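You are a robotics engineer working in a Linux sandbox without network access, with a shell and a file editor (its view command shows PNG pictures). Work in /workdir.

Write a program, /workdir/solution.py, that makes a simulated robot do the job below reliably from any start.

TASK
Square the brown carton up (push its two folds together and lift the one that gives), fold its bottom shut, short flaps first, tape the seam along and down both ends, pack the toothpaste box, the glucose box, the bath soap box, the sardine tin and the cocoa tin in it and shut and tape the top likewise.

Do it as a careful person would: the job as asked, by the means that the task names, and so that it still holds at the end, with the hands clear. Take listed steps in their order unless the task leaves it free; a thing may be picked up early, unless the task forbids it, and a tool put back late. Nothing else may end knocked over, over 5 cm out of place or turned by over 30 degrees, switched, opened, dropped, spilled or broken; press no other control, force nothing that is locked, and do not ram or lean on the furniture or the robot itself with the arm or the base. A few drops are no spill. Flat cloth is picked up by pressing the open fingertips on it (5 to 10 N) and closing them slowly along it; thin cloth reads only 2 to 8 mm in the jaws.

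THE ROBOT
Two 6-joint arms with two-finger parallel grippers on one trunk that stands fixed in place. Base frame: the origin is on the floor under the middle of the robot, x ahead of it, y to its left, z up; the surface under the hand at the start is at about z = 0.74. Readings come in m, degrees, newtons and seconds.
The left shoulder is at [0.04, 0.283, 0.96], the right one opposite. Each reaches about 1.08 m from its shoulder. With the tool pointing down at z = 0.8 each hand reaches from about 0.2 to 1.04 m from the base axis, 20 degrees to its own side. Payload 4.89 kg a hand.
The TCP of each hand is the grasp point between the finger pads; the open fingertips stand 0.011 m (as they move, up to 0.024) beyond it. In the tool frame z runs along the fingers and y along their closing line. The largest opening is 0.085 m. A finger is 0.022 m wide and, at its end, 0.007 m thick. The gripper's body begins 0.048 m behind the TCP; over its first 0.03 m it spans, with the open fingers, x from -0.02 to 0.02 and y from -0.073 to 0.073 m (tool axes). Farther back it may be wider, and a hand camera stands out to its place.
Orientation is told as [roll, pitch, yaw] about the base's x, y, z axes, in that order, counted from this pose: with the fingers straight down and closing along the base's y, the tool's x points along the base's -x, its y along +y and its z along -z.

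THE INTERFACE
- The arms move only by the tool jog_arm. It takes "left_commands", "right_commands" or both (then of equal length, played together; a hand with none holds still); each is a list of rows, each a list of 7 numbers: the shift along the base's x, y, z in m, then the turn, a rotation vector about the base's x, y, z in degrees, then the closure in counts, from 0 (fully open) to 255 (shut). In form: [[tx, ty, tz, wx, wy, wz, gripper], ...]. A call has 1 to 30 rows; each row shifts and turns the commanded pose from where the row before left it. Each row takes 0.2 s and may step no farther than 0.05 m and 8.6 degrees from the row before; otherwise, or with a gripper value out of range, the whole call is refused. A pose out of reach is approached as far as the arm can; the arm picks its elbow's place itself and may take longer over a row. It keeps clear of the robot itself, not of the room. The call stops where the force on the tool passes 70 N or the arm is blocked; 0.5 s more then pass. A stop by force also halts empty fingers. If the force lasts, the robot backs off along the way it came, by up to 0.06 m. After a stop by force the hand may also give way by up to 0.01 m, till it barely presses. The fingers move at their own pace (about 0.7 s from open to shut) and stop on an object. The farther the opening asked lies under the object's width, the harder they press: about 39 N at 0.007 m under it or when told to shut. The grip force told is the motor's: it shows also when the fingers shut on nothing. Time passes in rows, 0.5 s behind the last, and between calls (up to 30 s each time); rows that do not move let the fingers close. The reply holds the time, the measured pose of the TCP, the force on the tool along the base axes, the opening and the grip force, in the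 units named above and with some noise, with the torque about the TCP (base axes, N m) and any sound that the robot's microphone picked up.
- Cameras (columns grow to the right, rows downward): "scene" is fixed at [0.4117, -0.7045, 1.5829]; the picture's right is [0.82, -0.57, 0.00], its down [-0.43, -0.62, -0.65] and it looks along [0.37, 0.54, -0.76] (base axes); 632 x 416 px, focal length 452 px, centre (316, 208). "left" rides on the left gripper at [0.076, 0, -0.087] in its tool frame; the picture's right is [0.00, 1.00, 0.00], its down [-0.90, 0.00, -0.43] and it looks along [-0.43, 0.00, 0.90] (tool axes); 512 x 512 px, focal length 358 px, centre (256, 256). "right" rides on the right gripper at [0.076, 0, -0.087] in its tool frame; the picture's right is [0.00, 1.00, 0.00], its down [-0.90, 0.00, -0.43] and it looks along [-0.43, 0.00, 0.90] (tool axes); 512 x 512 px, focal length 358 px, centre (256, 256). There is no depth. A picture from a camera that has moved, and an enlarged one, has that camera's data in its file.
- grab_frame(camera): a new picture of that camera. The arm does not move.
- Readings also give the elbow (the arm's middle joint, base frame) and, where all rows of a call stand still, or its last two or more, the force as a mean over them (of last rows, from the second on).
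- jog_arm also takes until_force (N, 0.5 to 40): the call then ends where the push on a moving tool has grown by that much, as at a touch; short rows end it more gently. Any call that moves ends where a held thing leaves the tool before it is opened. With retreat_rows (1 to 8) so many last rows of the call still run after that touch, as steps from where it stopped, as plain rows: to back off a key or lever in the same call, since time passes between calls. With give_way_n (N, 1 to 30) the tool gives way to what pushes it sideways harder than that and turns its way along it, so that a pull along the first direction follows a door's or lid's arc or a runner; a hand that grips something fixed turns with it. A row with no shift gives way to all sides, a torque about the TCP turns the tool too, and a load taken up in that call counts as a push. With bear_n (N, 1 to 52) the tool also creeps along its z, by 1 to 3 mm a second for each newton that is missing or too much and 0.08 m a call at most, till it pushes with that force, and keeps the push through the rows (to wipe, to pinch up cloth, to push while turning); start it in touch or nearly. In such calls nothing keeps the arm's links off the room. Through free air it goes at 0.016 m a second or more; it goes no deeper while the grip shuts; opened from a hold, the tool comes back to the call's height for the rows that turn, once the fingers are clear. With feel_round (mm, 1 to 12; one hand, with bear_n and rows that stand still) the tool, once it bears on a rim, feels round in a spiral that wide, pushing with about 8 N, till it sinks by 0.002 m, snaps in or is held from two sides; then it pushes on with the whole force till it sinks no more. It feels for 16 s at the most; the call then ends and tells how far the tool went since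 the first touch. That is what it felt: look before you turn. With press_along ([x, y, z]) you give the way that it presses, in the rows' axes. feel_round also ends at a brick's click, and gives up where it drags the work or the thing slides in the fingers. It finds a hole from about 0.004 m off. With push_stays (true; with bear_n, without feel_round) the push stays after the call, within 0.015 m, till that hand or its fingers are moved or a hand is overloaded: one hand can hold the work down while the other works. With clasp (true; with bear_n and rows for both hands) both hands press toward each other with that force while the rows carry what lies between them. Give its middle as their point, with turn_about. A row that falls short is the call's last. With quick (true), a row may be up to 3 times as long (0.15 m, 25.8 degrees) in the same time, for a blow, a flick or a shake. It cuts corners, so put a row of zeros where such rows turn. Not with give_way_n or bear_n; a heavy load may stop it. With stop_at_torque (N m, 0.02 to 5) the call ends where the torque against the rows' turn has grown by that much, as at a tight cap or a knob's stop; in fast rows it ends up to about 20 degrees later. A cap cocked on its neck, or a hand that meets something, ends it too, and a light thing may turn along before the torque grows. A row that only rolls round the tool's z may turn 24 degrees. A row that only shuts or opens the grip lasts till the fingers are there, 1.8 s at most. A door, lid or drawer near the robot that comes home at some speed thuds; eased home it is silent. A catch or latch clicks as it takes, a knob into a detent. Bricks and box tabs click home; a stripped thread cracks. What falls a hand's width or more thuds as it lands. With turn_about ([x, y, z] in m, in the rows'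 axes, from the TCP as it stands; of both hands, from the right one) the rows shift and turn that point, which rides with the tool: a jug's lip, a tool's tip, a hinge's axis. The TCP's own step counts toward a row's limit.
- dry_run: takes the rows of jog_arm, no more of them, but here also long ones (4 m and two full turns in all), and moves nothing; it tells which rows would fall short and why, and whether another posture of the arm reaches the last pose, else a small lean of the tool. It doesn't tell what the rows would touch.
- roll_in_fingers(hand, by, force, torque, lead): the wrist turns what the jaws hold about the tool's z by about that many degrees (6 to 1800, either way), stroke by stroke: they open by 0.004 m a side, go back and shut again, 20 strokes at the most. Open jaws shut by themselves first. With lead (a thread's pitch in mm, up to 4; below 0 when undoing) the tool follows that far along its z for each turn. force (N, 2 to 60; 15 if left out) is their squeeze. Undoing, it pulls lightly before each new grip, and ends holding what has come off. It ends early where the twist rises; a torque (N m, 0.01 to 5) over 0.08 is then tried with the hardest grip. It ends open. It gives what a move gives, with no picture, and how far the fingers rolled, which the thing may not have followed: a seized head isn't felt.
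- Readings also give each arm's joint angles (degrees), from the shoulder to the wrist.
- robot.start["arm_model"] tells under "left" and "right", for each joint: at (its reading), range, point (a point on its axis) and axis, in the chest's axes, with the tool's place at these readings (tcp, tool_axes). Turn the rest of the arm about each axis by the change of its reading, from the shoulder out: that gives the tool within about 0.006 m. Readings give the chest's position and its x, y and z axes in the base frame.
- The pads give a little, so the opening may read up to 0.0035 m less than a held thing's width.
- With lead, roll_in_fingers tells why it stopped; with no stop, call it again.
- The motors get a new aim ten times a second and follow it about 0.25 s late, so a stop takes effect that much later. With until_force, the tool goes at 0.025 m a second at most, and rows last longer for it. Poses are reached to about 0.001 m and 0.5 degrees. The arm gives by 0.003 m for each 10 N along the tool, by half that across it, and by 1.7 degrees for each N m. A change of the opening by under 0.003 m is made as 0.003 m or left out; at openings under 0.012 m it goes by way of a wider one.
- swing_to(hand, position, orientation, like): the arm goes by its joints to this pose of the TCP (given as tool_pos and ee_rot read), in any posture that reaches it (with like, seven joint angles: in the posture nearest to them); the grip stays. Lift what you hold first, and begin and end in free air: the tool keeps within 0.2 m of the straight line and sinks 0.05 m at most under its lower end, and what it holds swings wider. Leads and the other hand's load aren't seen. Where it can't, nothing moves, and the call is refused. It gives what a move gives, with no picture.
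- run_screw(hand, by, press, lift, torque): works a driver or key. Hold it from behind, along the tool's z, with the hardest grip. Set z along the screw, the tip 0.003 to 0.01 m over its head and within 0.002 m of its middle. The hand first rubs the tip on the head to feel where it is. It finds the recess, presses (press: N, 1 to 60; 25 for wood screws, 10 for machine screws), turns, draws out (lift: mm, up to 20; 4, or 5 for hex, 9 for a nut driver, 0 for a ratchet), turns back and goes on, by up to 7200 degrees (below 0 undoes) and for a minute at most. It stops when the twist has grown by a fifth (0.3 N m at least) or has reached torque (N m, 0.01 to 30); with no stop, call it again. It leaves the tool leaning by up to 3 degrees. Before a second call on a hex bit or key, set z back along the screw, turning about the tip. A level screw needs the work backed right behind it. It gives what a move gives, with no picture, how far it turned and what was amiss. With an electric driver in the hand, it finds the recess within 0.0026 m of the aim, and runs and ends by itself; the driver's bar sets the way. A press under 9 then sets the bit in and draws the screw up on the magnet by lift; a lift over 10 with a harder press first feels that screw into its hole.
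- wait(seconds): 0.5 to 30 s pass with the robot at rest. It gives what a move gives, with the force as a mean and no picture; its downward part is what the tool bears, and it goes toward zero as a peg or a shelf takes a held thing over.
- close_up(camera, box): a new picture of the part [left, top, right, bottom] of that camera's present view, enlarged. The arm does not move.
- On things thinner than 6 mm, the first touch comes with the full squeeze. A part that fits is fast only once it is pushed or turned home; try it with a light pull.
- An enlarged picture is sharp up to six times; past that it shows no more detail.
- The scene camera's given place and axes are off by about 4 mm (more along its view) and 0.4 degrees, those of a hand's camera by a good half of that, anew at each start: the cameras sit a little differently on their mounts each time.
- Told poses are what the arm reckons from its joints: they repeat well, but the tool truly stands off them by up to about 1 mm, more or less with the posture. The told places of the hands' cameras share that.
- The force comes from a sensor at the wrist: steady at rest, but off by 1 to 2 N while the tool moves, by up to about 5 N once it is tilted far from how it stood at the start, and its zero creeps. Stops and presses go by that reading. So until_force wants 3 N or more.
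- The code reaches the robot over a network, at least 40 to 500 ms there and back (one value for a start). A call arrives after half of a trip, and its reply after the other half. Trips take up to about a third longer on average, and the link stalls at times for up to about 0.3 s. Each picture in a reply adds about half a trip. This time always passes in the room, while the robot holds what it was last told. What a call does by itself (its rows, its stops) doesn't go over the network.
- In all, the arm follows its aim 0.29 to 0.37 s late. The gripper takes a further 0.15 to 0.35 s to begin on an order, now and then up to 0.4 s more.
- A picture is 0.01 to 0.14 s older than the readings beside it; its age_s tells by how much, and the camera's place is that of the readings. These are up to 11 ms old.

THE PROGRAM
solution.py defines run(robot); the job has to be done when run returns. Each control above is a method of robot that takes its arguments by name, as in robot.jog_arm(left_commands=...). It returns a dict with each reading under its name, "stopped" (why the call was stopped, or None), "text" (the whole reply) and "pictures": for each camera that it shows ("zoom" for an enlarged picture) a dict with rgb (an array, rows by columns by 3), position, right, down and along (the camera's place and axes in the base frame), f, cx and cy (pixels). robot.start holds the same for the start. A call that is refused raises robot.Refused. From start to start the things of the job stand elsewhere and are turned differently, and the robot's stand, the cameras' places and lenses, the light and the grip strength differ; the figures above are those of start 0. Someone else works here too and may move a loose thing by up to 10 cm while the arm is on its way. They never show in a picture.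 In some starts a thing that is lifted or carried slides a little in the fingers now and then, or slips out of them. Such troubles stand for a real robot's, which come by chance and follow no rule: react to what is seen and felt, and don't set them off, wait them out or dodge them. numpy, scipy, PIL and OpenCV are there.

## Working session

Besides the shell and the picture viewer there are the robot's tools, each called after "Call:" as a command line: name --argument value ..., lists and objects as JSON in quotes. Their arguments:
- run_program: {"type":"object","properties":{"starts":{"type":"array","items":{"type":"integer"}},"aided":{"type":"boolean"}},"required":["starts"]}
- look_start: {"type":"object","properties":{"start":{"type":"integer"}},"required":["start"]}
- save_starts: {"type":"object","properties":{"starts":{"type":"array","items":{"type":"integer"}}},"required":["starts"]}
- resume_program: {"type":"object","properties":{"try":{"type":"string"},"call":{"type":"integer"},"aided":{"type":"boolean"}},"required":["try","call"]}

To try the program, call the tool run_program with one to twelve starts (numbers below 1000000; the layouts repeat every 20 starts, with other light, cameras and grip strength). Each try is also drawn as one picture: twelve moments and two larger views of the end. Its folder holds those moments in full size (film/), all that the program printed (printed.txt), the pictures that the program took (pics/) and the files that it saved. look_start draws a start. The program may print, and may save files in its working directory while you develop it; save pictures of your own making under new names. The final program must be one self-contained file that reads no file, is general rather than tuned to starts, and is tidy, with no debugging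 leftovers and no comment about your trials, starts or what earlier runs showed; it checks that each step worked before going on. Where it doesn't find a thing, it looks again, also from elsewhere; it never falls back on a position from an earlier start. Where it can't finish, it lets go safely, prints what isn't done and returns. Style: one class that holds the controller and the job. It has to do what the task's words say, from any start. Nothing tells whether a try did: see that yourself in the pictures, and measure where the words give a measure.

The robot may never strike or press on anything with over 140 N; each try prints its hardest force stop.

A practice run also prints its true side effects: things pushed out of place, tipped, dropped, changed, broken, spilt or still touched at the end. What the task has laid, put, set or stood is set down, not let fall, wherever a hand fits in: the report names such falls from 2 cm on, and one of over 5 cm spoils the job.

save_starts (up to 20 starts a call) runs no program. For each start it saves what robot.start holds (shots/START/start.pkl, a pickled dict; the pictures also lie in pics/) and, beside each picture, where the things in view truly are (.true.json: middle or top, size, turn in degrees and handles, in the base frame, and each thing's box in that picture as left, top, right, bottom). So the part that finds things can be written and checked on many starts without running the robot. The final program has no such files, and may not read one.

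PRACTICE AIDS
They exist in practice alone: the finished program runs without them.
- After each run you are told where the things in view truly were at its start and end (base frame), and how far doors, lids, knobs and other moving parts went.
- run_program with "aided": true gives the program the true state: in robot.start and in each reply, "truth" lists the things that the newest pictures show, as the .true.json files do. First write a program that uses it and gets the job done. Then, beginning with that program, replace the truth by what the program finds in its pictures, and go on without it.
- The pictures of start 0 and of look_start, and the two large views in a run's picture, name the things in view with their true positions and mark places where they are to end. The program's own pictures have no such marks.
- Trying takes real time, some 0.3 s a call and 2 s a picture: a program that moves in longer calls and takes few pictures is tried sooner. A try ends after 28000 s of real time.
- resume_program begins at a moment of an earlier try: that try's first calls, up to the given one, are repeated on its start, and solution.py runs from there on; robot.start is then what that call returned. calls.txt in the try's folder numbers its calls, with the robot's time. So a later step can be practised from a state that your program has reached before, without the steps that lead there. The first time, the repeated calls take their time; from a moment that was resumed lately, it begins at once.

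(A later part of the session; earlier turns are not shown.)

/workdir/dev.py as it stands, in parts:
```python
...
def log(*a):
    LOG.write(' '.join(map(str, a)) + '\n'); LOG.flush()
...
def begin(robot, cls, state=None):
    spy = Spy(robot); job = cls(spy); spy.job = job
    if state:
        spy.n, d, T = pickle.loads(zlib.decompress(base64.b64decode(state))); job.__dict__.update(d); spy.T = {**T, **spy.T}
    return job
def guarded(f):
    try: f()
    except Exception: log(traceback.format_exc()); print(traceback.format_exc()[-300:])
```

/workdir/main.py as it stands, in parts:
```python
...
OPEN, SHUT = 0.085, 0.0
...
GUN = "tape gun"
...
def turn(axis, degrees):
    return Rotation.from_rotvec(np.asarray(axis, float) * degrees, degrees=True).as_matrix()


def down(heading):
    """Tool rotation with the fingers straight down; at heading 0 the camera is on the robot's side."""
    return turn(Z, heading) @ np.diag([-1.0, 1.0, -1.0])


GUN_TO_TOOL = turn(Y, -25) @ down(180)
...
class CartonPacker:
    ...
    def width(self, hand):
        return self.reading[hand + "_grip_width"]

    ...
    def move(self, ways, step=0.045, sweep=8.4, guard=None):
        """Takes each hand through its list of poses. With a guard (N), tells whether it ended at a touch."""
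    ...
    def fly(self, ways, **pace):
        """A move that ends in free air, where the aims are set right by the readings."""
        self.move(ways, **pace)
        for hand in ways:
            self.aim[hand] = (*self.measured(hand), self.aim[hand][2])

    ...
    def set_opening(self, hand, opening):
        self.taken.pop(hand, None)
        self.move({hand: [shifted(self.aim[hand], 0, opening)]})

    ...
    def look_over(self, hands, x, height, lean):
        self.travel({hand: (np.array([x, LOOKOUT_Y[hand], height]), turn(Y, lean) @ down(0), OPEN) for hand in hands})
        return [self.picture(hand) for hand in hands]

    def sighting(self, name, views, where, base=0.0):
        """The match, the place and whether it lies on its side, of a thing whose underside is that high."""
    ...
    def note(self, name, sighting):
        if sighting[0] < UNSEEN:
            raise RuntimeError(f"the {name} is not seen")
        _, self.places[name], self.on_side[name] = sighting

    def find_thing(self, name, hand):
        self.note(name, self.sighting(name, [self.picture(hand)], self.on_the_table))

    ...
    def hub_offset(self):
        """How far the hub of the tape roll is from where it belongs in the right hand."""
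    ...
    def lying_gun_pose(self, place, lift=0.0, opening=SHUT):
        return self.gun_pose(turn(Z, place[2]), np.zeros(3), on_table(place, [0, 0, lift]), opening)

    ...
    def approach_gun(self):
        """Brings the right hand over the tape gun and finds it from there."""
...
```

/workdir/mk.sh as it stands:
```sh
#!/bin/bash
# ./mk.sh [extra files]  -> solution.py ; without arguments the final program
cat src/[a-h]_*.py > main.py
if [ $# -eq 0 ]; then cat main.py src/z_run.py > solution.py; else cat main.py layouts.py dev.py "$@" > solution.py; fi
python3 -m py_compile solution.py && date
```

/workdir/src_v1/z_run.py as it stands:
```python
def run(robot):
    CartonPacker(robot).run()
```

Call:
run_program --starts '[35,9,7,26]' --aided true

```text
start 35: the program ran to its end; ended at 99 s after 61 calls; force stops 0; side effects: none; picture: runs/024_start35/film.png
truly, at the start (base frame, m): brown carton middle [0.677, -0.285, 0.742], turned -107.0 degrees; toothpaste box middle [0.88, -0.057, 0.757], turned -133.0 degrees; brown carton inside top [0.634, -0.272, 0.828], turned -107.0 degrees; glucose box middle [0.714, -0.01, 0.76], turned 178.0 degrees; bath soap box middle [0.68, 0.129, 0.756], turned 145.0 degrees; sardine tin middle [0.529, 0.026, 0.753], turned -101.0 degrees; cocoa tin middle [0.504, -0.086, 0.762], turned 95.0 degrees; brown carton back wall middle [0.628, -0.448, 0.752], turned to 178.0 degrees (shut 90.0, open 0.0); brown carton back bottom flap middle [0.538, -0.421, 0.752], turned to 0.0 degrees (shut 90.0, open 0.0); brown carton right wall middle [0.618, -0.481, 0.745], turned to 2.0 degrees (shut 90.0, open 0.0); brown carton back top flap middle [0.718, -0.475, 0.752], turned to 0.0 degrees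 (shut 90.0, open 0.0); brown carton right bottom flap middle [0.532, -0.455, 0.745], turned to -0.0 degrees (shut 90.0, open 0.0); brown carton right top flap middle [0.704, -0.507, 0.745], turned to -0.0 degrees (shut 90.0, open 0.0); brown carton front bottom flap middle [0.587, -0.258, 0.742], turned to 0.0 degrees (shut 90.0, open 0.0); brown carton left wall middle [0.687, -0.251, 0.749], turned to 2.0 degrees (shut 90.0, open 0.0); brown carton front top flap middle [0.766, -0.312, 0.742], turned to 0.0 degrees (shut 90.0, open 0.0)
truly, at the end (base frame, m): brown carton middle [0.677, -0.285, 0.742], turned -107.0 degrees; toothpaste box middle [0.88, -0.057, 0.757], turned -133.0 degrees; brown carton inside top [0.634, -0.272, 0.828], turned -107.0 degrees; glucose box middle [0.714, -0.01, 0.76], turned 178.0 degrees; bath soap box middle [0.68, 0.129, 0.756], turned 145.0 degrees; sardine tin middle [0.529, 0.026, 0.753], turned -101.0 degrees; cocoa tin middle [0.504, -0.086, 0.762], turned 95.0 degrees; red tape gun middle [0.67, -0.701, 0.769], turned 10.0 degrees; brown carton right top flap middle [0.704, -0.507, 0.745], turned to -0.0 degrees (shut 90.0, open 0.0); brown carton right wall middle [0.618, -0.481, 0.745], turned to 2.0 degrees (shut 90.0, open 0.0); brown carton back top flap middle [0.718, -0.475, 0.752], turned to 0.0 degrees (shut 90.0, open 0.0); brown carton back wall middle [0.628, -0.448, 0.752], turned to 178.0 degrees (shut 90.0, open 0.0); brown carton right bottom flap middle [0.532, -0.455, 0.745], turned to -0.0 degrees (shut 90.0, open 0.0); brown carton back bottom flap middle [0.538, -0.421, 0.752], turned to 0.0 degrees (shut 90.0, open 0.0); brown carton left bottom flap middle [0.601, -0.225, 0.749], turned to 0.0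 degrees (shut 90.0, open 0.0); brown carton front bottom flap middle [0.587, -0.258, 0.742], turned to 0.0 degrees (shut 90.0, open 0.0)
truly, parts that move: brown carton back wall turns from 90 (shut) to 0 (open) degrees: 178 at the start, 178 to 178 on the way, 178 at the end; brown carton back bottom flap turns from 90 (shut) to 0 (open) degrees: 0 at the start, 0 to 0 on the way, 0 at the end; brown carton right wall turns from 90 (shut) to 0 (open) degrees: 2 at the start, 2 to 2 on the way, 2 at the end; brown carton back top flap turns from 90 (shut) to 0 (open) degrees: 0 at the start, 0 to 0 on the way, 0 at the end; brown carton right bottom flap turns from 90 (shut) to 0 (open) degrees: -0 at the start, -0 to -0 on the way, -0 at the end; brown carton right top flap turns from 90 (shut) to 0 (open) degrees: -0 at the start, -0 to -0 on the way, -0 at the end; brown carton front bottom flap turns from 90 (shut) to 0 (open) degrees: 0 at the start, 0 to 0 on the way, 0 at the end; brown carton left wall turns from 90 (shut) to 0 (open) degrees: 2 at the start, 2 to 2 on the way, 2 at the end

start 9: the program ran to its end; ended at 92 s after 61 calls; force stops 0; side effects: none; picture: runs/024_start9/film.png
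truly, at the start (base frame, m): brown carton middle [0.566, -0.118, 0.742], turned -81.0 degrees; toothpaste box middle [0.529, 0.235, 0.757], turned -52.0 degrees; brown carton inside top [0.522, -0.126, 0.828], turned -81.0 degrees; glucose box middle [0.731, 0.033, 0.76], turned 16.0 degrees; bath soap box middle [0.596, 0.069, 0.756], turned -11.0 degrees; sardine tin middle [0.865, 0.173, 0.753], turned -117.0 degrees; cocoa tin middle [0.727, 0.286, 0.762], turned -174.0 degrees; brown carton back wall middle [0.593, -0.286, 0.752], turned to 178.0 degrees (shut 90.0, open 0.0); brown carton back top flap middle [0.686, -0.271, 0.752], turned to 0.0 degrees (shut 90.0, open 0.0); brown carton back bottom flap middle [0.501, -0.301, 0.752], turned to 0.0 degrees (shut 90.0, open 0.0); brown carton left wall middle [0.56, -0.084, 0.749], turned to 2.0 degrees (shut 90.0, open 0.0); brown carton front top flap middle [0.659, -0.103, 0.742], turned to 0.0 degrees (shut 90.0, open 0.0); brown carton left top flap middle [0.649, -0.069, 0.749], turned to 0.0 degrees (shut 90.0, open 0.0); brown carton front bottom flap middle [0.473, -0.134, 0.742], turned to 0.0 degrees (shut 90.0, open 0.0); brown carton left bottom flap middle [0.471, -0.098, 0.749], turned to 0.0 degrees (shut 90.0, open 0.0); red tape gun middle [0.691, -0.532, 0.769], turned 22.0 degrees
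truly, at the end (base frame, m): brown carton middle [0.566, -0.118, 0.742], turned -81.0 degrees; toothpaste box middle [0.529, 0.235, 0.757], turned -52.0 degrees; glucose box middle [0.731, 0.033, 0.76], turned 16.0 degrees; bath soap box middle [0.596, 0.069, 0.756], turned -11.0 degrees; sardine tin middle [0.865, 0.173, 0.753], turned -117.0 degrees; cocoa tin middle [0.727, 0.286, 0.762], turned -174.0 degrees; red tape gun middle [0.688, -0.529, 0.769], turned 22.0 degrees; brown carton right wall middle [0.599, -0.321, 0.745], turned to 2.0 degrees (shut 90.0, open 0.0); brown carton right top flap middle [0.688, -0.306, 0.745], turned to -0.0 degrees (shut 90.0, open 0.0); brown carton back wall middle [0.593, -0.286, 0.752], turned to 178.0 degrees (shut 90.0, open 0.0); brown carton back top flap middle [0.686, -0.271, 0.752], turned to 0.0 degrees (shut 90.0, open 0.0); brown carton back bottom flap middle [0.501, -0.301, 0.752], turned to 0.0 degrees (shut 90.0, open 0.0); brown carton left top flap middle [0.649, -0.069, 0.749], turned to 0.0 degrees (shut 90.0, open 0.0); brown carton left wall middle [0.56, -0.084, 0.749], turned to 2.0 degrees (shut 90.0, open 0.0); brown carton front top flap middle [0.659, -0.103, 0.742], turned to 0.0 degrees (shut 90.0, open 0.0); brown carton left bottom flap middle [0.471, -0.098, 0.749], turned to 0.0 degrees (shut 90.0, open 0.0)
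truly, parts that move: brown carton back wall turns from 90 (shut) to 0 (open) degrees: 178 at the start, 178 to 178 on the way, 178 at the end; brown carton back top flap turns from 90 (shut) to 0 (open) degrees: 0 at the start, 0 to 0 on the way, 0 at the end; brown carton back bottom flap turns from 90 (shut) to 0 (open) degrees: 0 at the start, 0 to 0 on the way, 0 at the end; brown carton left wall turns from 90 (shut) to 0 (open) degrees: 2 at the start, 2 to 2 on the way, 2 at the end; brown carton front top flap turns from 90 (shut) to 0 (open) degrees: 0 at the start, 0 to 0 on the way, 0 at the end; brown carton left top flap turns from 90 (shut) to 0 (open) degrees: 0 at the start, 0 to 0 on the way, 0 at the end; brown carton front bottom flap turns from 90 (shut) to 0 (open) degrees: 0 at the start, 0 to 0 on the way, 0 at the end; brown carton left bottom flap turns from 90 (shut) to 0 (open) degrees: 0 at the start, 0 to 0 on the way, 0 at the end

start 7: the program ran to its end; ended at 94 s after 61 calls; force stops 0; side effects: none; picture: runs/024_start7/film.png
truly, at the start (base frame, m): brown carton middle [0.61, -0.265, 0.742], turned -90.0 degrees; toothpaste box middle [0.79, 0.049, 0.757], turned -100.0 degrees; brown carton inside top [0.565, -0.265, 0.828], turned -90.0 degrees; glucose box middle [0.561, -0.033, 0.76], turned 63.0 degrees; bath soap box middle [0.789, -0.092, 0.756], turned -105.0 degrees; sardine tin middle [0.673, 0.141, 0.753], turned 118.0 degrees; cocoa tin middle [0.467, 0.069, 0.762], turned 11.0 degrees; brown carton back bottom flap middle [0.516, -0.435, 0.752], turned to 0.0 degrees (shut 90.0, open 0.0); brown carton right bottom flap middle [0.52, -0.47, 0.745], turned to -0.0 degrees (shut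 90.0, open 0.0); brown carton back wall middle [0.61, -0.435, 0.752], turned to 178.0 degrees (shut 90.0, open 0.0); brown carton front bottom flap middle [0.516, -0.265, 0.742], turned to 0.0 degrees (shut 90.0, open 0.0); brown carton left bottom flap middle [0.52, -0.23, 0.749], turned to 0.0 degrees (shut 90.0, open 0.0); brown carton back top flap middle [0.704, -0.435, 0.752], turned to 0.0 degrees (shut 90.0, open 0.0); brown carton left wall middle [0.61, -0.23, 0.749], turned to 2.0 degrees (shut 90.0, open 0.0); brown carton left top flap middle [0.7, -0.23, 0.749], turned to 0.0 degrees (shut 90.0, open 0.0); brown carton front top flap middle [0.704, -0.265, 0.742], turned to 0.0 degrees (shut 90.0, open 0.0)
truly, at the end (base frame, m): brown carton middle [0.61, -0.265, 0.742], turned -90.0 degrees; toothpaste box middle [0.79, 0.049, 0.757], turned -100.0 degrees; glucose box middle [0.561, -0.033, 0.76], turned 63.0 degrees; bath soap box middle [0.789, -0.092, 0.756], turned -105.0 degrees; sardine tin middle [0.673, 0.141, 0.753], turned 118.0 degrees; cocoa tin middle [0.467, 0.069, 0.762], turned 11.0 degrees; red tape gun middle [0.621, -0.699, 0.769], turned 10.0 degrees; brown carton right wall middle [0.61, -0.47, 0.745], turned to 2.0 degrees (shut 90.0, open 0.0); brown carton right top flap middle [0.7, -0.47, 0.745], turned to -0.0 degrees (shut 90.0, open 0.0); brown carton back wall middle [0.61, -0.435, 0.752], turned to 178.0 degrees (shut 90.0, open 0.0); brown carton back top flap middle [0.704, -0.435, 0.752], turned to 0.0 degrees (shut 90.0, open 0.0); brown carton left bottom flap middle [0.52, -0.23, 0.749], turned to 0.0 degrees (shut 90.0, open 0.0); brown carton left wall middle [0.61, -0.23, 0.749], turned to 2.0 degrees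 (shut 90.0, open 0.0); brown carton left top flap middle [0.7, -0.23, 0.749], turned to 0.0 degrees (shut 90.0, open 0.0); brown carton front bottom flap middle [0.516, -0.265, 0.742], turned to 0.0 degrees (shut 90.0, open 0.0)
truly, parts that move: brown carton back bottom flap turns from 90 (shut) to 0 (open) degrees: 0 at the start, 0 to 0 on the way, 0 at the end; brown carton right bottom flap turns from 90 (shut) to 0 (open) degrees: -0 at the start, -0 to -0 on the way, -0 at the end; brown carton back wall turns from 90 (shut) to 0 (open) degrees: 178 at the start, 178 to 178 on the way, 178 at the end; brown carton front bottom flap turns from 90 (shut) to 0 (open) degrees: 0 at the start, 0 to 0 on the way, 0 at the end; brown carton left bottom flap turns from 90 (shut) to 0 (open) degrees: 0 at the start, 0 to 0 on the way, 0 at the end; brown carton back top flap turns from 90 (shut) to 0 (open) degrees: 0 at the start, 0 to 0 on the way, 0 at the end; brown carton left wall turns from 90 (shut) to 0 (open) degrees: 2 at the start, 2 to 2 on the way, 2 at the end; brown carton left top flap turns from 90 (shut) to 0 (open) degrees: 0 at the start, 0 to 0 on the way, 0 at the end

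start 26: the program ran to its end; ended at 91 s after 61 calls; force stops 0; side effects: none; picture: runs/024_start26/film.png
truly, at the start (base frame, m): toothpaste box middle [0.917, 0.096, 0.757], turned 170.0 degrees; brown carton inside top [0.657, -0.009, 0.828], turned -118.0 degrees; glucose box middle [0.819, 0.224, 0.76], turned -19.0 degrees; bath soap box middle [0.637, 0.195, 0.756], turned -3.0 degrees; sardine tin middle [0.687, 0.303, 0.753], turned -66.0 degrees; cocoa tin middle [0.52, 0.155, 0.762], turned -112.0 degrees; brown carton back wall middle [0.617, -0.18, 0.752], turned to 178.0 degrees (shut 90.0, open 0.0); brown carton back top flap middle [0.7, -0.224, 0.752], turned to 0.0 degrees (shut 90.0, open 0.0); brown carton back bottom flap middle [0.534, -0.136, 0.752], turned to 0.0 degrees (shut 90.0, open 0.0); brown carton front top flap middle [0.779, -0.074, 0.742], turned to 0.0 degrees (shut 90.0, open 0.0); brown carton left wall middle [0.713, 0.001, 0.749], turned to 2.0 degrees (shut 90.0, open 0.0); brown carton front bottom flap middle [0.613, 0.014, 0.742], turned to 0.0 degrees (shut 90.0, open 0.0); brown carton left top flap middle [0.792, -0.041, 0.749], turned to 0.0 degrees (shut 90.0, open 0.0); brown carton left bottom flap middle [0.633, 0.043, 0.749], turned to 0.0 degrees (shut 90.0, open 0.0); carton leaflet middle [1.016, -0.217, 0.873], turned -88.0 degrees; red tape gun middle [0.725, -0.53, 0.769], turned -2.0 degrees
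truly, at the end (base frame, m): toothpaste box middle [0.917, 0.096, 0.757], turned 170.0 degrees; brown carton inside top [0.657, -0.009, 0.828], turned -118.0 degrees; glucose box middle [0.819, 0.224, 0.76], turned -19.0 degrees; bath soap box middle [0.637, 0.195, 0.756], turned -3.0 degrees; sardine tin middle [0.687, 0.303, 0.753], turned -66.0 degrees; cocoa tin middle [0.52, 0.155, 0.762], turned -112.0 degrees; red tape gun middle [0.723, -0.529, 0.769], turned -1.0 degrees; brown carton back top flap middle [0.7, -0.224, 0.752], turned to 0.0 degrees (shut 90.0, open 0.0); brown carton left bottom flap middle [0.633, 0.043, 0.749], turned to 0.0 degrees (shut 90.0, open 0.0); brown carton back wall middle [0.617, -0.18, 0.752], turned to 178.0 degrees (shut 90.0, open 0.0); brown carton front bottom flap middle [0.613, 0.014, 0.742], turned to 0.0 degrees (shut 90.0, open 0.0); brown carton left wall middle [0.713, 0.001, 0.749], turned to 2.0 degrees (shut 90.0, open 0.0)
truly, parts that move: brown carton back wall turns from 90 (shut) to 0 (open) degrees: 178 at the start, 178 to 178 on the way, 178 at the end; brown carton back top flap turns from 90 (shut) to 0 (open) degrees: 0 at the start, 0 to 0 on the way, 0 at the end; brown carton back bottom flap turns from 90 (shut) to 0 (open) degrees: 0 at the start, 0 to 0 on the way, 0 at the end; brown carton front top flap turns from 90 (shut) to 0 (open) degrees: 0 at the start, 0 to 0 on the way, 0 at the end; brown carton left wall turns from 90 (shut) to 0 (open) degrees: 2 at the start, 2 to 2 on the way, 2 at the end; brown carton front bottom flap turns from 90 (shut) to 0 (open) degrees: 0 at the start, 0 to 0 on the way, 0 at the end; brown carton left top flap turns from 90 (shut) to 0 (open)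 degrees: 0 at the start, 0 to 0 on the way, 0 at the end; brown carton left bottom flap turns from 90 (shut) to 0 (open) degrees: 0 at the start, 0 to 0 on the way, 0 at the end
```

```bash
cd /workdir; for s in 35 9 7 26; do echo == $s; grep CAP runs/024_start$s/log.txt | cut -c1-200; done
```

```text
== 35
CAP -0.042 0.028 25 grip 21.7 0.022 M[-0.15 -0.06 -0.03] F[0.6 0.5 2.3] M[ 0.04 -0.07 -0.03] F[ 3.9 -0.6  4.2]
CAP -0.042 0.032 25 grip 22.0 0.022 M[ 0.08  0.02 -0.01] F[ 0.3 -1.2  1.2] M[-0.03 -0.15  0.05] F[0.9 0.  2.6]
CAP -0.042 0.037 25 grip 21.7 0.022 M[-0.03 -0.09  0.09] F[-0.9  0.2  0. ] M[0.17 0.1  0.05] F[-0.7 -0.4  1.2]
CAP -0.042 0.043 25 grip 21.5 0.022 M[-0.02 -0.29 -0.01] F[ 0.9 -0.6  2.8] M[ 0.09 -0.05  0.02] F[ 1.4 -0.5  3.8]
CAP -0.042 0.026 3 grip 22.0 0.022 M[ 0.03 -0.19 -0.01] F[ 2.2 -0.6  5.4] M[ 0.14 -0.43  0.01] F[2.4 1.  7.4]
CAP -0.042 0.029 40 grip 21.9 0.022 M[-0.03 -0.2  -0.02] F[ 0.3 -0.5  5.6] M[-0.02 -0.21  0.  ] F[ 2.5 -1.3  4.6]
CAP -0.042 0.034 40 grip 21.9 0.022 M[-0.01 -0.06  0.06] F[0.8 1.4 0.3] M[0.01 0.08 0.  ] F[ 3.5 -1.1  3.3]
== 9
CAP -0.042 0.028 25 grip 33.2 0.022 M[ 0.   -0.33 -0.12] F[ 2.5 -0.8  5.5] M[-0.12 -0.29 -0.06] F[2.3 0.6 5.7]
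CAP -0.042 0.032 25 grip 33.0 0.022 M[ 0.05 -0.19 -0.08] F[ 1.6 -1.   2.9] M[-0.01 -0.2  -0.12] F[ 2.  -0.9  3.2]
CAP -0.042 0.037 25 grip 33.2 0.022 M[-0.02 -0.27  0.02] F[-0.5 -0.1  0.3] M[-0.06 -0.24 -0.01] F[-1.2 -0.2  0.3]
CAP -0.042 0.043 25 grip 32.7 0.022 M[ 0.03 -0.27 -0.05] F[-0.  -0.3  0.1] M[-0.1  -0.24 -0.01] F[0.6 0.4 2.9]
CAP -0.042 0.026 3 grip 32.5 0.022 M[ 0.03 -0.35  0.06] F[0.6 2.4 5.7] M[-0.02 -0.39 -0.06] F[2.2 2.  7.4]
CAP -0.042 0.029 40 grip 32.6 0.022 M[ 0.03 -0.23 -0.02] F[1.  0.5 3.4] M[ 0.06 -0.34 -0.06] F[ 2.  -1.1  5. ]
CAP -0.042 0.034 40 grip 32.4 0.022 M[-0.   -0.16 -0.08] F[0.9 1.  2.7] M[ 0.04 -0.19 -0.03] F[0.4 0.6 5.8]
== 7
CAP -0.042 0.028 25 grip 30.7 0.0221 M[ 0.   -0.32 -0.09] F[ 0.9 -1.6  2.9] M[-0.05 -0.33 -0.08] F[ 2.2 -0.   5.2]
CAP -0.042 0.032 25 grip 30.5 0.0221 M[-0.04 -0.24 -0.04] F[0.3 0.6 2.1] M[-0.09 -0.24 -0.02] F[2.4 1.2 3. ]
CAP -0.042 0.037 25 grip 30.9 0.0221 M[ 0.   -0.33 -0.03] F[ 0.8 -0.4  2.7] M[-0.04 -0.29  0.06] F[1.  0.1 2.7]
CAP -0.042 0.043 25 grip 30.2 0.0221 M[-0.06 -0.2   0.  ] F[-0.1 -0.1  0.3] M[-0.02 -0.29 -0.01] F[-0.1 -0.6  0. ]
CAP -0.042 0.026 3 grip 30.8 0.0221 M[-0.01 -0.27  0.  ] F[ 0.4 -2.   6.8] M[ 0.18 -0.24 -0.03] F[ 2.4 -0.3  6. ]
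CAP -0.042 0.029 40 grip 30.9 0.0221 M[ 0.16 -0.25 -0.01] F[2.1 0.2 3.1] M[-0.02 -0.31 -0.13] F[1.  0.6 4.9]
CAP -0.042 0.034 40 grip 30.9 0.0221 M[-0.02 -0.26 -0.01] F[ 1.2 -1.1  2.3] M[ 0.01 -0.29  0.02] F[ 1.1 -0.2  3.1]
== 26
CAP -0.042 0.028 25 grip 24.8 0.022 M[-0.05 -0.34 -0.07] F[1.3 1.  2.2] M[-0.   -0.32 -0.04] F[1.8 1.4 2.4]
CAP -0.042 0.032 25 grip 25.1 0.022 M[-0.03 -0.26 -0.11] F[ 0.8 -1.  -0.3] M[0.11 0.17 0.08] F[-0.6 -0.5  2.6]
CAP -0.042 0.037 25 grip 24.8 0.022 M[ 0.03 -0.22 -0.01] F[ 2.6 -0.9  2.9] M[-0.03 -0.34 -0.01] F[2.2 1.  2.8]
CAP -0.042 0.043 25 grip 24.7 0.022 M[-0.08 -0.16  0.01] F[-0.6  0.3 -0.2] M[-0.07 -0.22 -0.02] F[-0.2 -0.4 -0.5]
CAP -0.042 0.026 3 grip 24.8 0.022 M[ 0.05 -0.33  0.  ] F[-1.3 -1.1  3.3] M[-0.14 -0.16  0.02] F[ 1.3 -0.4  3.9]
CAP -0.042 0.029 40 grip 24.8 0.022 M[ 0.17 -0.34 -0.01] F[1.5 0.  2. ] M[ 0.06 -0.22  0.02] F[1.  0.7 4.6]
CAP -0.042 0.034 40 grip 24.7 0.022 M[-0.02 -0.33 -0.07] F[1.3 0.5 2. ] M[-0.03 -0.4  -0.05] F[0.4 1.  2.2]
```

```bash
cd /workdir
cat > e12.py <<'E'
def run(robot):
    j = begin(robot, Aided)
    def body():
        global GUN_GRIP, GUN_TO_TOOL
        j.near_edge, j.left_edge = 0.3, 0.0
        j.note(GUN, j.sighting(GUN, j.look_over(['right'], .56, 1.2, 5), j.on_the_table))
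        j.approach_gun()
        for x, z, tilt in [(-.042, .028, 25), (-.042, .032, 25), (-.042, .036, 25), (-.042, .040, 25), (-.046, .029, 40), (-.046, .035, 40), (-.037, .027, 10), (-.037, .034, 10), (-.042, .028, 25), (-.042, .032, 25), (-.042, .036, 25), (-.042, .040, 25)]:
            GUN_GRIP = np.array([x, -.0145, z]); GUN_TO_TOOL = turn(Y, -tilt) @ down(180)
            j.fly({'right': [j.lying_gun_pose(j.places[GUN], .10, .05)]})
            j.find_thing(GUN, 'right'); p = j.places[GUN]
            j.fly({'right': [j.lying_gun_pose(p, .04, .05), j.lying_gun_pose(p, 0, .05)]}, step=.025)
            j.set_opening('right', SHUT)
            h0 = j.hub_offset()
            j.move({'right': [j.lying_gun_pose(p, .03)]}, step=.015)
            h1 = j.hub_offset()
            j.move({'right': [j.lying_gun_pose(p, h) for h in (.165, .165, .165, .075, .075, .075, .165, .165, .075)]})
            h2 = j.hub_offset()
            log('CAP', x, z, tilt, 'grip', j.reading['right_grip_force'], j.width('right'), np.round(1000 * (h1 - h0), 1), np.round(1000 * (h2 - h0), 1))
            j.move({'right': [j.lying_gun_pose(p, .03), j.lying_gun_pose(p, .015), j.lying_gun_pose(p, .001)]}, step=.015)
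            j.set_opening('right', .05)
        j.fly({'right': [j.lying_gun_pose(p, .10, .05)]})
    guarded(body)
E
./mk.sh e12.py
```

```text
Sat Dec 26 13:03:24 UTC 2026
```

Call:
run_program --starts '[35,26]'

```text
start 35: the program ran to its end; ended at 212 s after 137 calls; force stops 0; side effects: none; picture: runs/025_start35/film.png
truly, at the start (base frame, m): brown carton middle [0.677, -0.285, 0.742], turned -107.0 degrees; toothpaste box middle [0.88, -0.057, 0.757], turned -133.0 degrees; brown carton inside top [0.634, -0.272, 0.828], turned -107.0 degrees; glucose box middle [0.714, -0.01, 0.76], turned 178.0 degrees; bath soap box middle [0.68, 0.129, 0.756], turned 145.0 degrees; sardine tin middle [0.529, 0.026, 0.753], turned -101.0 degrees; cocoa tin middle [0.504, -0.086, 0.762], turned 95.0 degrees; brown carton back wall middle [0.628, -0.448, 0.752], turned to 178.0 degrees (shut 90.0, open 0.0); brown carton back bottom flap middle [0.538, -0.421, 0.752], turned to 0.0 degrees (shut 90.0, open 0.0); brown carton right wall middle [0.618, -0.481, 0.745], turned to 2.0 degrees (shut 90.0, open 0.0); brown carton back top flap middle [0.718, -0.475, 0.752], turned to 0.0 degrees (shut 90.0, open 0.0); brown carton right bottom flap middle [0.532, -0.455, 0.745], turned to -0.0 degrees (shut 90.0, open 0.0); brown carton right top flap middle [0.704, -0.507, 0.745], turned to -0.0 degrees (shut 90.0, open 0.0); brown carton front bottom flap middle [0.587, -0.258, 0.742], turned to 0.0 degrees (shut 90.0, open 0.0); brown carton left wall middle [0.687, -0.251, 0.749], turned to 2.0 degrees (shut 90.0, open 0.0); brown carton front top flap middle [0.766, -0.312, 0.742], turned to 0.0 degrees (shut 90.0, open 0.0)
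truly, at the end (base frame, m): brown carton middle [0.677, -0.285, 0.742], turned -107.0 degrees; toothpaste box middle [0.88, -0.057, 0.757], turned -133.0 degrees; brown carton inside top [0.634, -0.272, 0.828], turned -107.0 degrees; glucose box middle [0.714, -0.01, 0.76], turned 178.0 degrees; bath soap box middle [0.68, 0.129, 0.756], turned 145.0 degrees; sardine tin middle [0.529, 0.026, 0.753], turned -101.0 degrees; cocoa tin middle [0.504, -0.086, 0.762], turned 95.0 degrees; red tape gun middle [0.687, -0.712, 0.769], turned 7.0 degrees; brown carton right top flap middle [0.704, -0.507, 0.745], turned to -0.0 degrees (shut 90.0, open 0.0); brown carton right wall middle [0.618, -0.481, 0.745], turned to 2.0 degrees (shut 90.0, open 0.0); brown carton back top flap middle [0.718, -0.475, 0.752], turned to 0.0 degrees (shut 90.0, open 0.0); brown carton back wall middle [0.628, -0.448, 0.752], turned to 178.0 degrees (shut 90.0, open 0.0); brown carton right bottom flap middle [0.532, -0.455, 0.745], turned to -0.0 degrees (shut 90.0, open 0.0); brown carton back bottom flap middle [0.538, -0.421, 0.752], turned to 0.0 degrees (shut 90.0, open 0.0); brown carton left bottom flap middle [0.601, -0.225, 0.749], turned to 0.0 degrees (shut 90.0, open 0.0); brown carton front bottom flap middle [0.587, -0.258, 0.742], turned to 0.0 degrees (shut 90.0, open 0.0)
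truly, parts that move: brown carton back wall turns from 90 (shut) to 0 (open) degrees: 178 at the start, 178 to 178 on the way, 178 at the end; brown carton back bottom flap turns from 90 (shut) to 0 (open) degrees: 0 at the start, 0 to 0 on the way, 0 at the end; brown carton right wall turns from 90 (shut) to 0 (open) degrees: 2 at the start, 2 to 2 on the way, 2 at the end; brown carton back top flap turns from 90 (shut) to 0 (open) degrees: 0 at the start, 0 to 0 on the way, 0 at the end; brown carton right bottom flap turns from 90 (shut) to 0 (open) degrees: -0 at the start, -0 to -0 on the way, -0 at the end; brown carton right top flap turns from 90 (shut) to 0 (open) degrees: -0 at the start, -0 to -0 on the way, -0 at the end; brown carton front bottom flap turns from 90 (shut) to 0 (open) degrees: 0 at the start, 0 to 0 on the way, 0 at the end; brown carton left wall turns from 90 (shut) to 0 (open) degrees: 2 at the start, 2 to 2 on the way, 2 at the end

start 26: the program ran to its end; ended at 193 s after 137 calls; force stops 0; side effects: none; picture: runs/025_start26/film.png
truly, at the start (base frame, m): toothpaste box middle [0.917, 0.096, 0.757], turned 170.0 degrees; brown carton inside top [0.657, -0.009, 0.828], turned -118.0 degrees; glucose box middle [0.819, 0.224, 0.76], turned -19.0 degrees; bath soap box middle [0.637, 0.195, 0.756], turned -3.0 degrees; sardine tin middle [0.687, 0.303, 0.753], turned -66.0 degrees; cocoa tin middle [0.52, 0.155, 0.762], turned -112.0 degrees; brown carton back wall middle [0.617, -0.18, 0.752], turned to 178.0 degrees (shut 90.0, open 0.0); brown carton back top flap middle [0.7, -0.224, 0.752], turned to 0.0 degrees (shut 90.0, open 0.0); brown carton back bottom flap middle [0.534, -0.136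, 0.752], turned to 0.0 degrees (shut 90.0, open 0.0); brown carton front top flap middle [0.779, -0.074, 0.742], turned to 0.0 degrees (shut 90.0, open 0.0); brown carton left wall middle [0.713, 0.001, 0.749], turned to 2.0 degrees (shut 90.0, open 0.0); brown carton front bottom flap middle [0.613, 0.014, 0.742], turned to 0.0 degrees (shut 90.0, open 0.0); brown carton left top flap middle [0.792, -0.041, 0.749], turned to 0.0 degrees (shut 90.0, open 0.0); brown carton left bottom flap middle [0.633, 0.043, 0.749], turned to 0.0 degrees (shut 90.0, open 0.0); carton leaflet middle [1.016, -0.217, 0.873], turned -88.0 degrees; red tape gun middle [0.725, -0.53, 0.769], turned -2.0 degrees
truly, at the end (base frame, m): toothpaste box middle [0.917, 0.096, 0.757], turned 170.0 degrees; brown carton inside top [0.657, -0.009, 0.828], turned -118.0 degrees; glucose box middle [0.819, 0.224, 0.76], turned -19.0 degrees; bath soap box middle [0.637, 0.195, 0.756], turned -3.0 degrees; sardine tin middle [0.687, 0.303, 0.753], turned -66.0 degrees; cocoa tin middle [0.52, 0.155, 0.762], turned -112.0 degrees; red tape gun middle [0.73, -0.514, 0.769], turned 4.0 degrees; brown carton back top flap middle [0.7, -0.224, 0.752], turned to 0.0 degrees (shut 90.0, open 0.0); brown carton left bottom flap middle [0.633, 0.043, 0.749], turned to 0.0 degrees (shut 90.0, open 0.0); brown carton back wall middle [0.617, -0.18, 0.752], turned to 178.0 degrees (shut 90.0, open 0.0); brown carton front bottom flap middle [0.613, 0.014, 0.742], turned to 0.0 degrees (shut 90.0, open 0.0); brown carton left wall middle [0.713, 0.001, 0.749], turned to 2.0 degrees (shut 90.0, open 0.0); brown carton back bottom flap middle [0.534, -0.136, 0.752], turned to 0.0 degrees (shut 90.0, open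 0.0)
truly, parts that move: brown carton back wall turns from 90 (shut) to 0 (open) degrees: 178 at the start, 178 to 178 on the way, 178 at the end; brown carton back top flap turns from 90 (shut) to 0 (open) degrees: 0 at the start, 0 to 0 on the way, 0 at the end; brown carton back bottom flap turns from 90 (shut) to 0 (open) degrees: 0 at the start, 0 to 0 on the way, 0 at the end; brown carton front top flap turns from 90 (shut) to 0 (open) degrees: 0 at the start, 0 to 0 on the way, 0 at the end; brown carton left wall turns from 90 (shut) to 0 (open) degrees: 2 at the start, 2 to 2 on the way, 2 at the end; brown carton front bottom flap turns from 90 (shut) to 0 (open) degrees: 0 at the start, 0 to 0 on the way, 0 at the end; brown carton left top flap turns from 90 (shut) to 0 (open) degrees: 0 at the start, 0 to 0 on the way, 0 at the end; brown carton left bottom flap turns from 90 (shut) to 0 (open) degrees: 0 at the start, 0 to 0 on the way, 0 at the end
```

```bash
cd /workdir; for s in 35 26; do echo == $s; grep -E "CAP|Error" runs/025_start$s/log.txt | cut -c1-200; done
```

```text
== 35
CAP -0.042 0.028 25 grip 21.7 0.022 [ 2.4 -0.3 -2.6] [  7.2  -0.7 -11.8]
CAP -0.042 0.032 25 grip 21.8 0.022 [  6.5   0.1 -14.3] [ 11.7   1.3 -29.4]
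CAP -0.042 0.036 25 grip 21.9 0.022 [ 2.2  0.6 -6.1] [ 13.8   3.6 -50.1]
CAP -0.042 0.04 25 grip 21.3 0.022 [-0.2  0.3  0.2] [ 2.4  0.1 -7.2]
CAP -0.046 0.029 40 grip 22.1 0.022 [ 2.5  0.2 -4.7] [ 3.3  0.3 -5.5]
CAP -0.046 0.035 40 grip 21.5 0.022 [  7.9   0.5 -16.6] [ 11.4   2.  -24.5]
CAP -0.037 0.027 10 grip 21.7 0.022 [ 7.5  1.  -7.3] [ 11.8   0.6 -24.3]
CAP -0.037 0.034 10 grip 21.3 0.022 [  6.6   1.2 -10.6] [ 13.2   1.3 -38.2]
CAP -0.042 0.028 25 grip 21.9 0.022 [ 1.5  0.1 -1.6] [ 4.  -0.3 -7.1]
CAP -0.042 0.032 25 grip 22.0 0.022 [  6.7   0.5 -13.6] [ 12.2   1.8 -32.9]
CAP -0.042 0.036 25 grip 21.5 0.022 [ 2.8  0.4 -6.2] [ 15.2   4.6 -57.1]
CAP -0.042 0.04 25 grip 21.4 0.022 [ 0.7  0.2 -1.3] [ 2.3  0.1 -7.1]
== 26
CAP -0.042 0.028 25 grip 25.1 0.022 [ 0.4 -0.  -0.5] [ 0.9 -0.  -1. ]
CAP -0.042 0.032 25 grip 24.4 0.022 [ 1.   0.7 -1.5] [ 1.8  0.6 -4.7]
CAP -0.042 0.036 25 grip 24.6 0.022 [-0.2  0.   0.3] [-0.4  0.7 -1.3]
CAP -0.042 0.04 25 grip 24.7 0.022 [ 0.6  0.  -0.7] [ 0.6 -0.1 -0.9]
CAP -0.046 0.029 40 grip 24.7 0.022 [ 0.3  0.6 -0.4] [ 2.3  1.1 -4.3]
CAP -0.046 0.035 40 grip 24.3 0.022 [ 0.6  0.5 -1.7] [ 3.9  1.2 -9.4]
CAP -0.037 0.027 10 grip 24.9 0.022 [-0.1  0.1 -0.2] [-0.1  0.2 -1.2]
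CAP -0.037 0.034 10 grip 24.8 0.022 [ 2.7  2.1 -4.7] [ 5.8  2.3 -8.6]
CAP -0.042 0.028 25 grip 25.0 0.022 [ 0.   0.7 -0.2] [ 0.5  0.5 -2.3]
CAP -0.042 0.032 25 grip 24.8 0.022 [ 0.6  1.5 -3. ] [ 1.5  0.9 -4.4]
CAP -0.042 0.036 25 grip 24.4 0.022 [ 1.   0.  -2.1] [ 2.4  0.5 -4.9]
CAP -0.042 0.04 25 grip 25.7 0.022 [-0.4  0.2 -0.3] [-0.3  0.2 -1.2]
```

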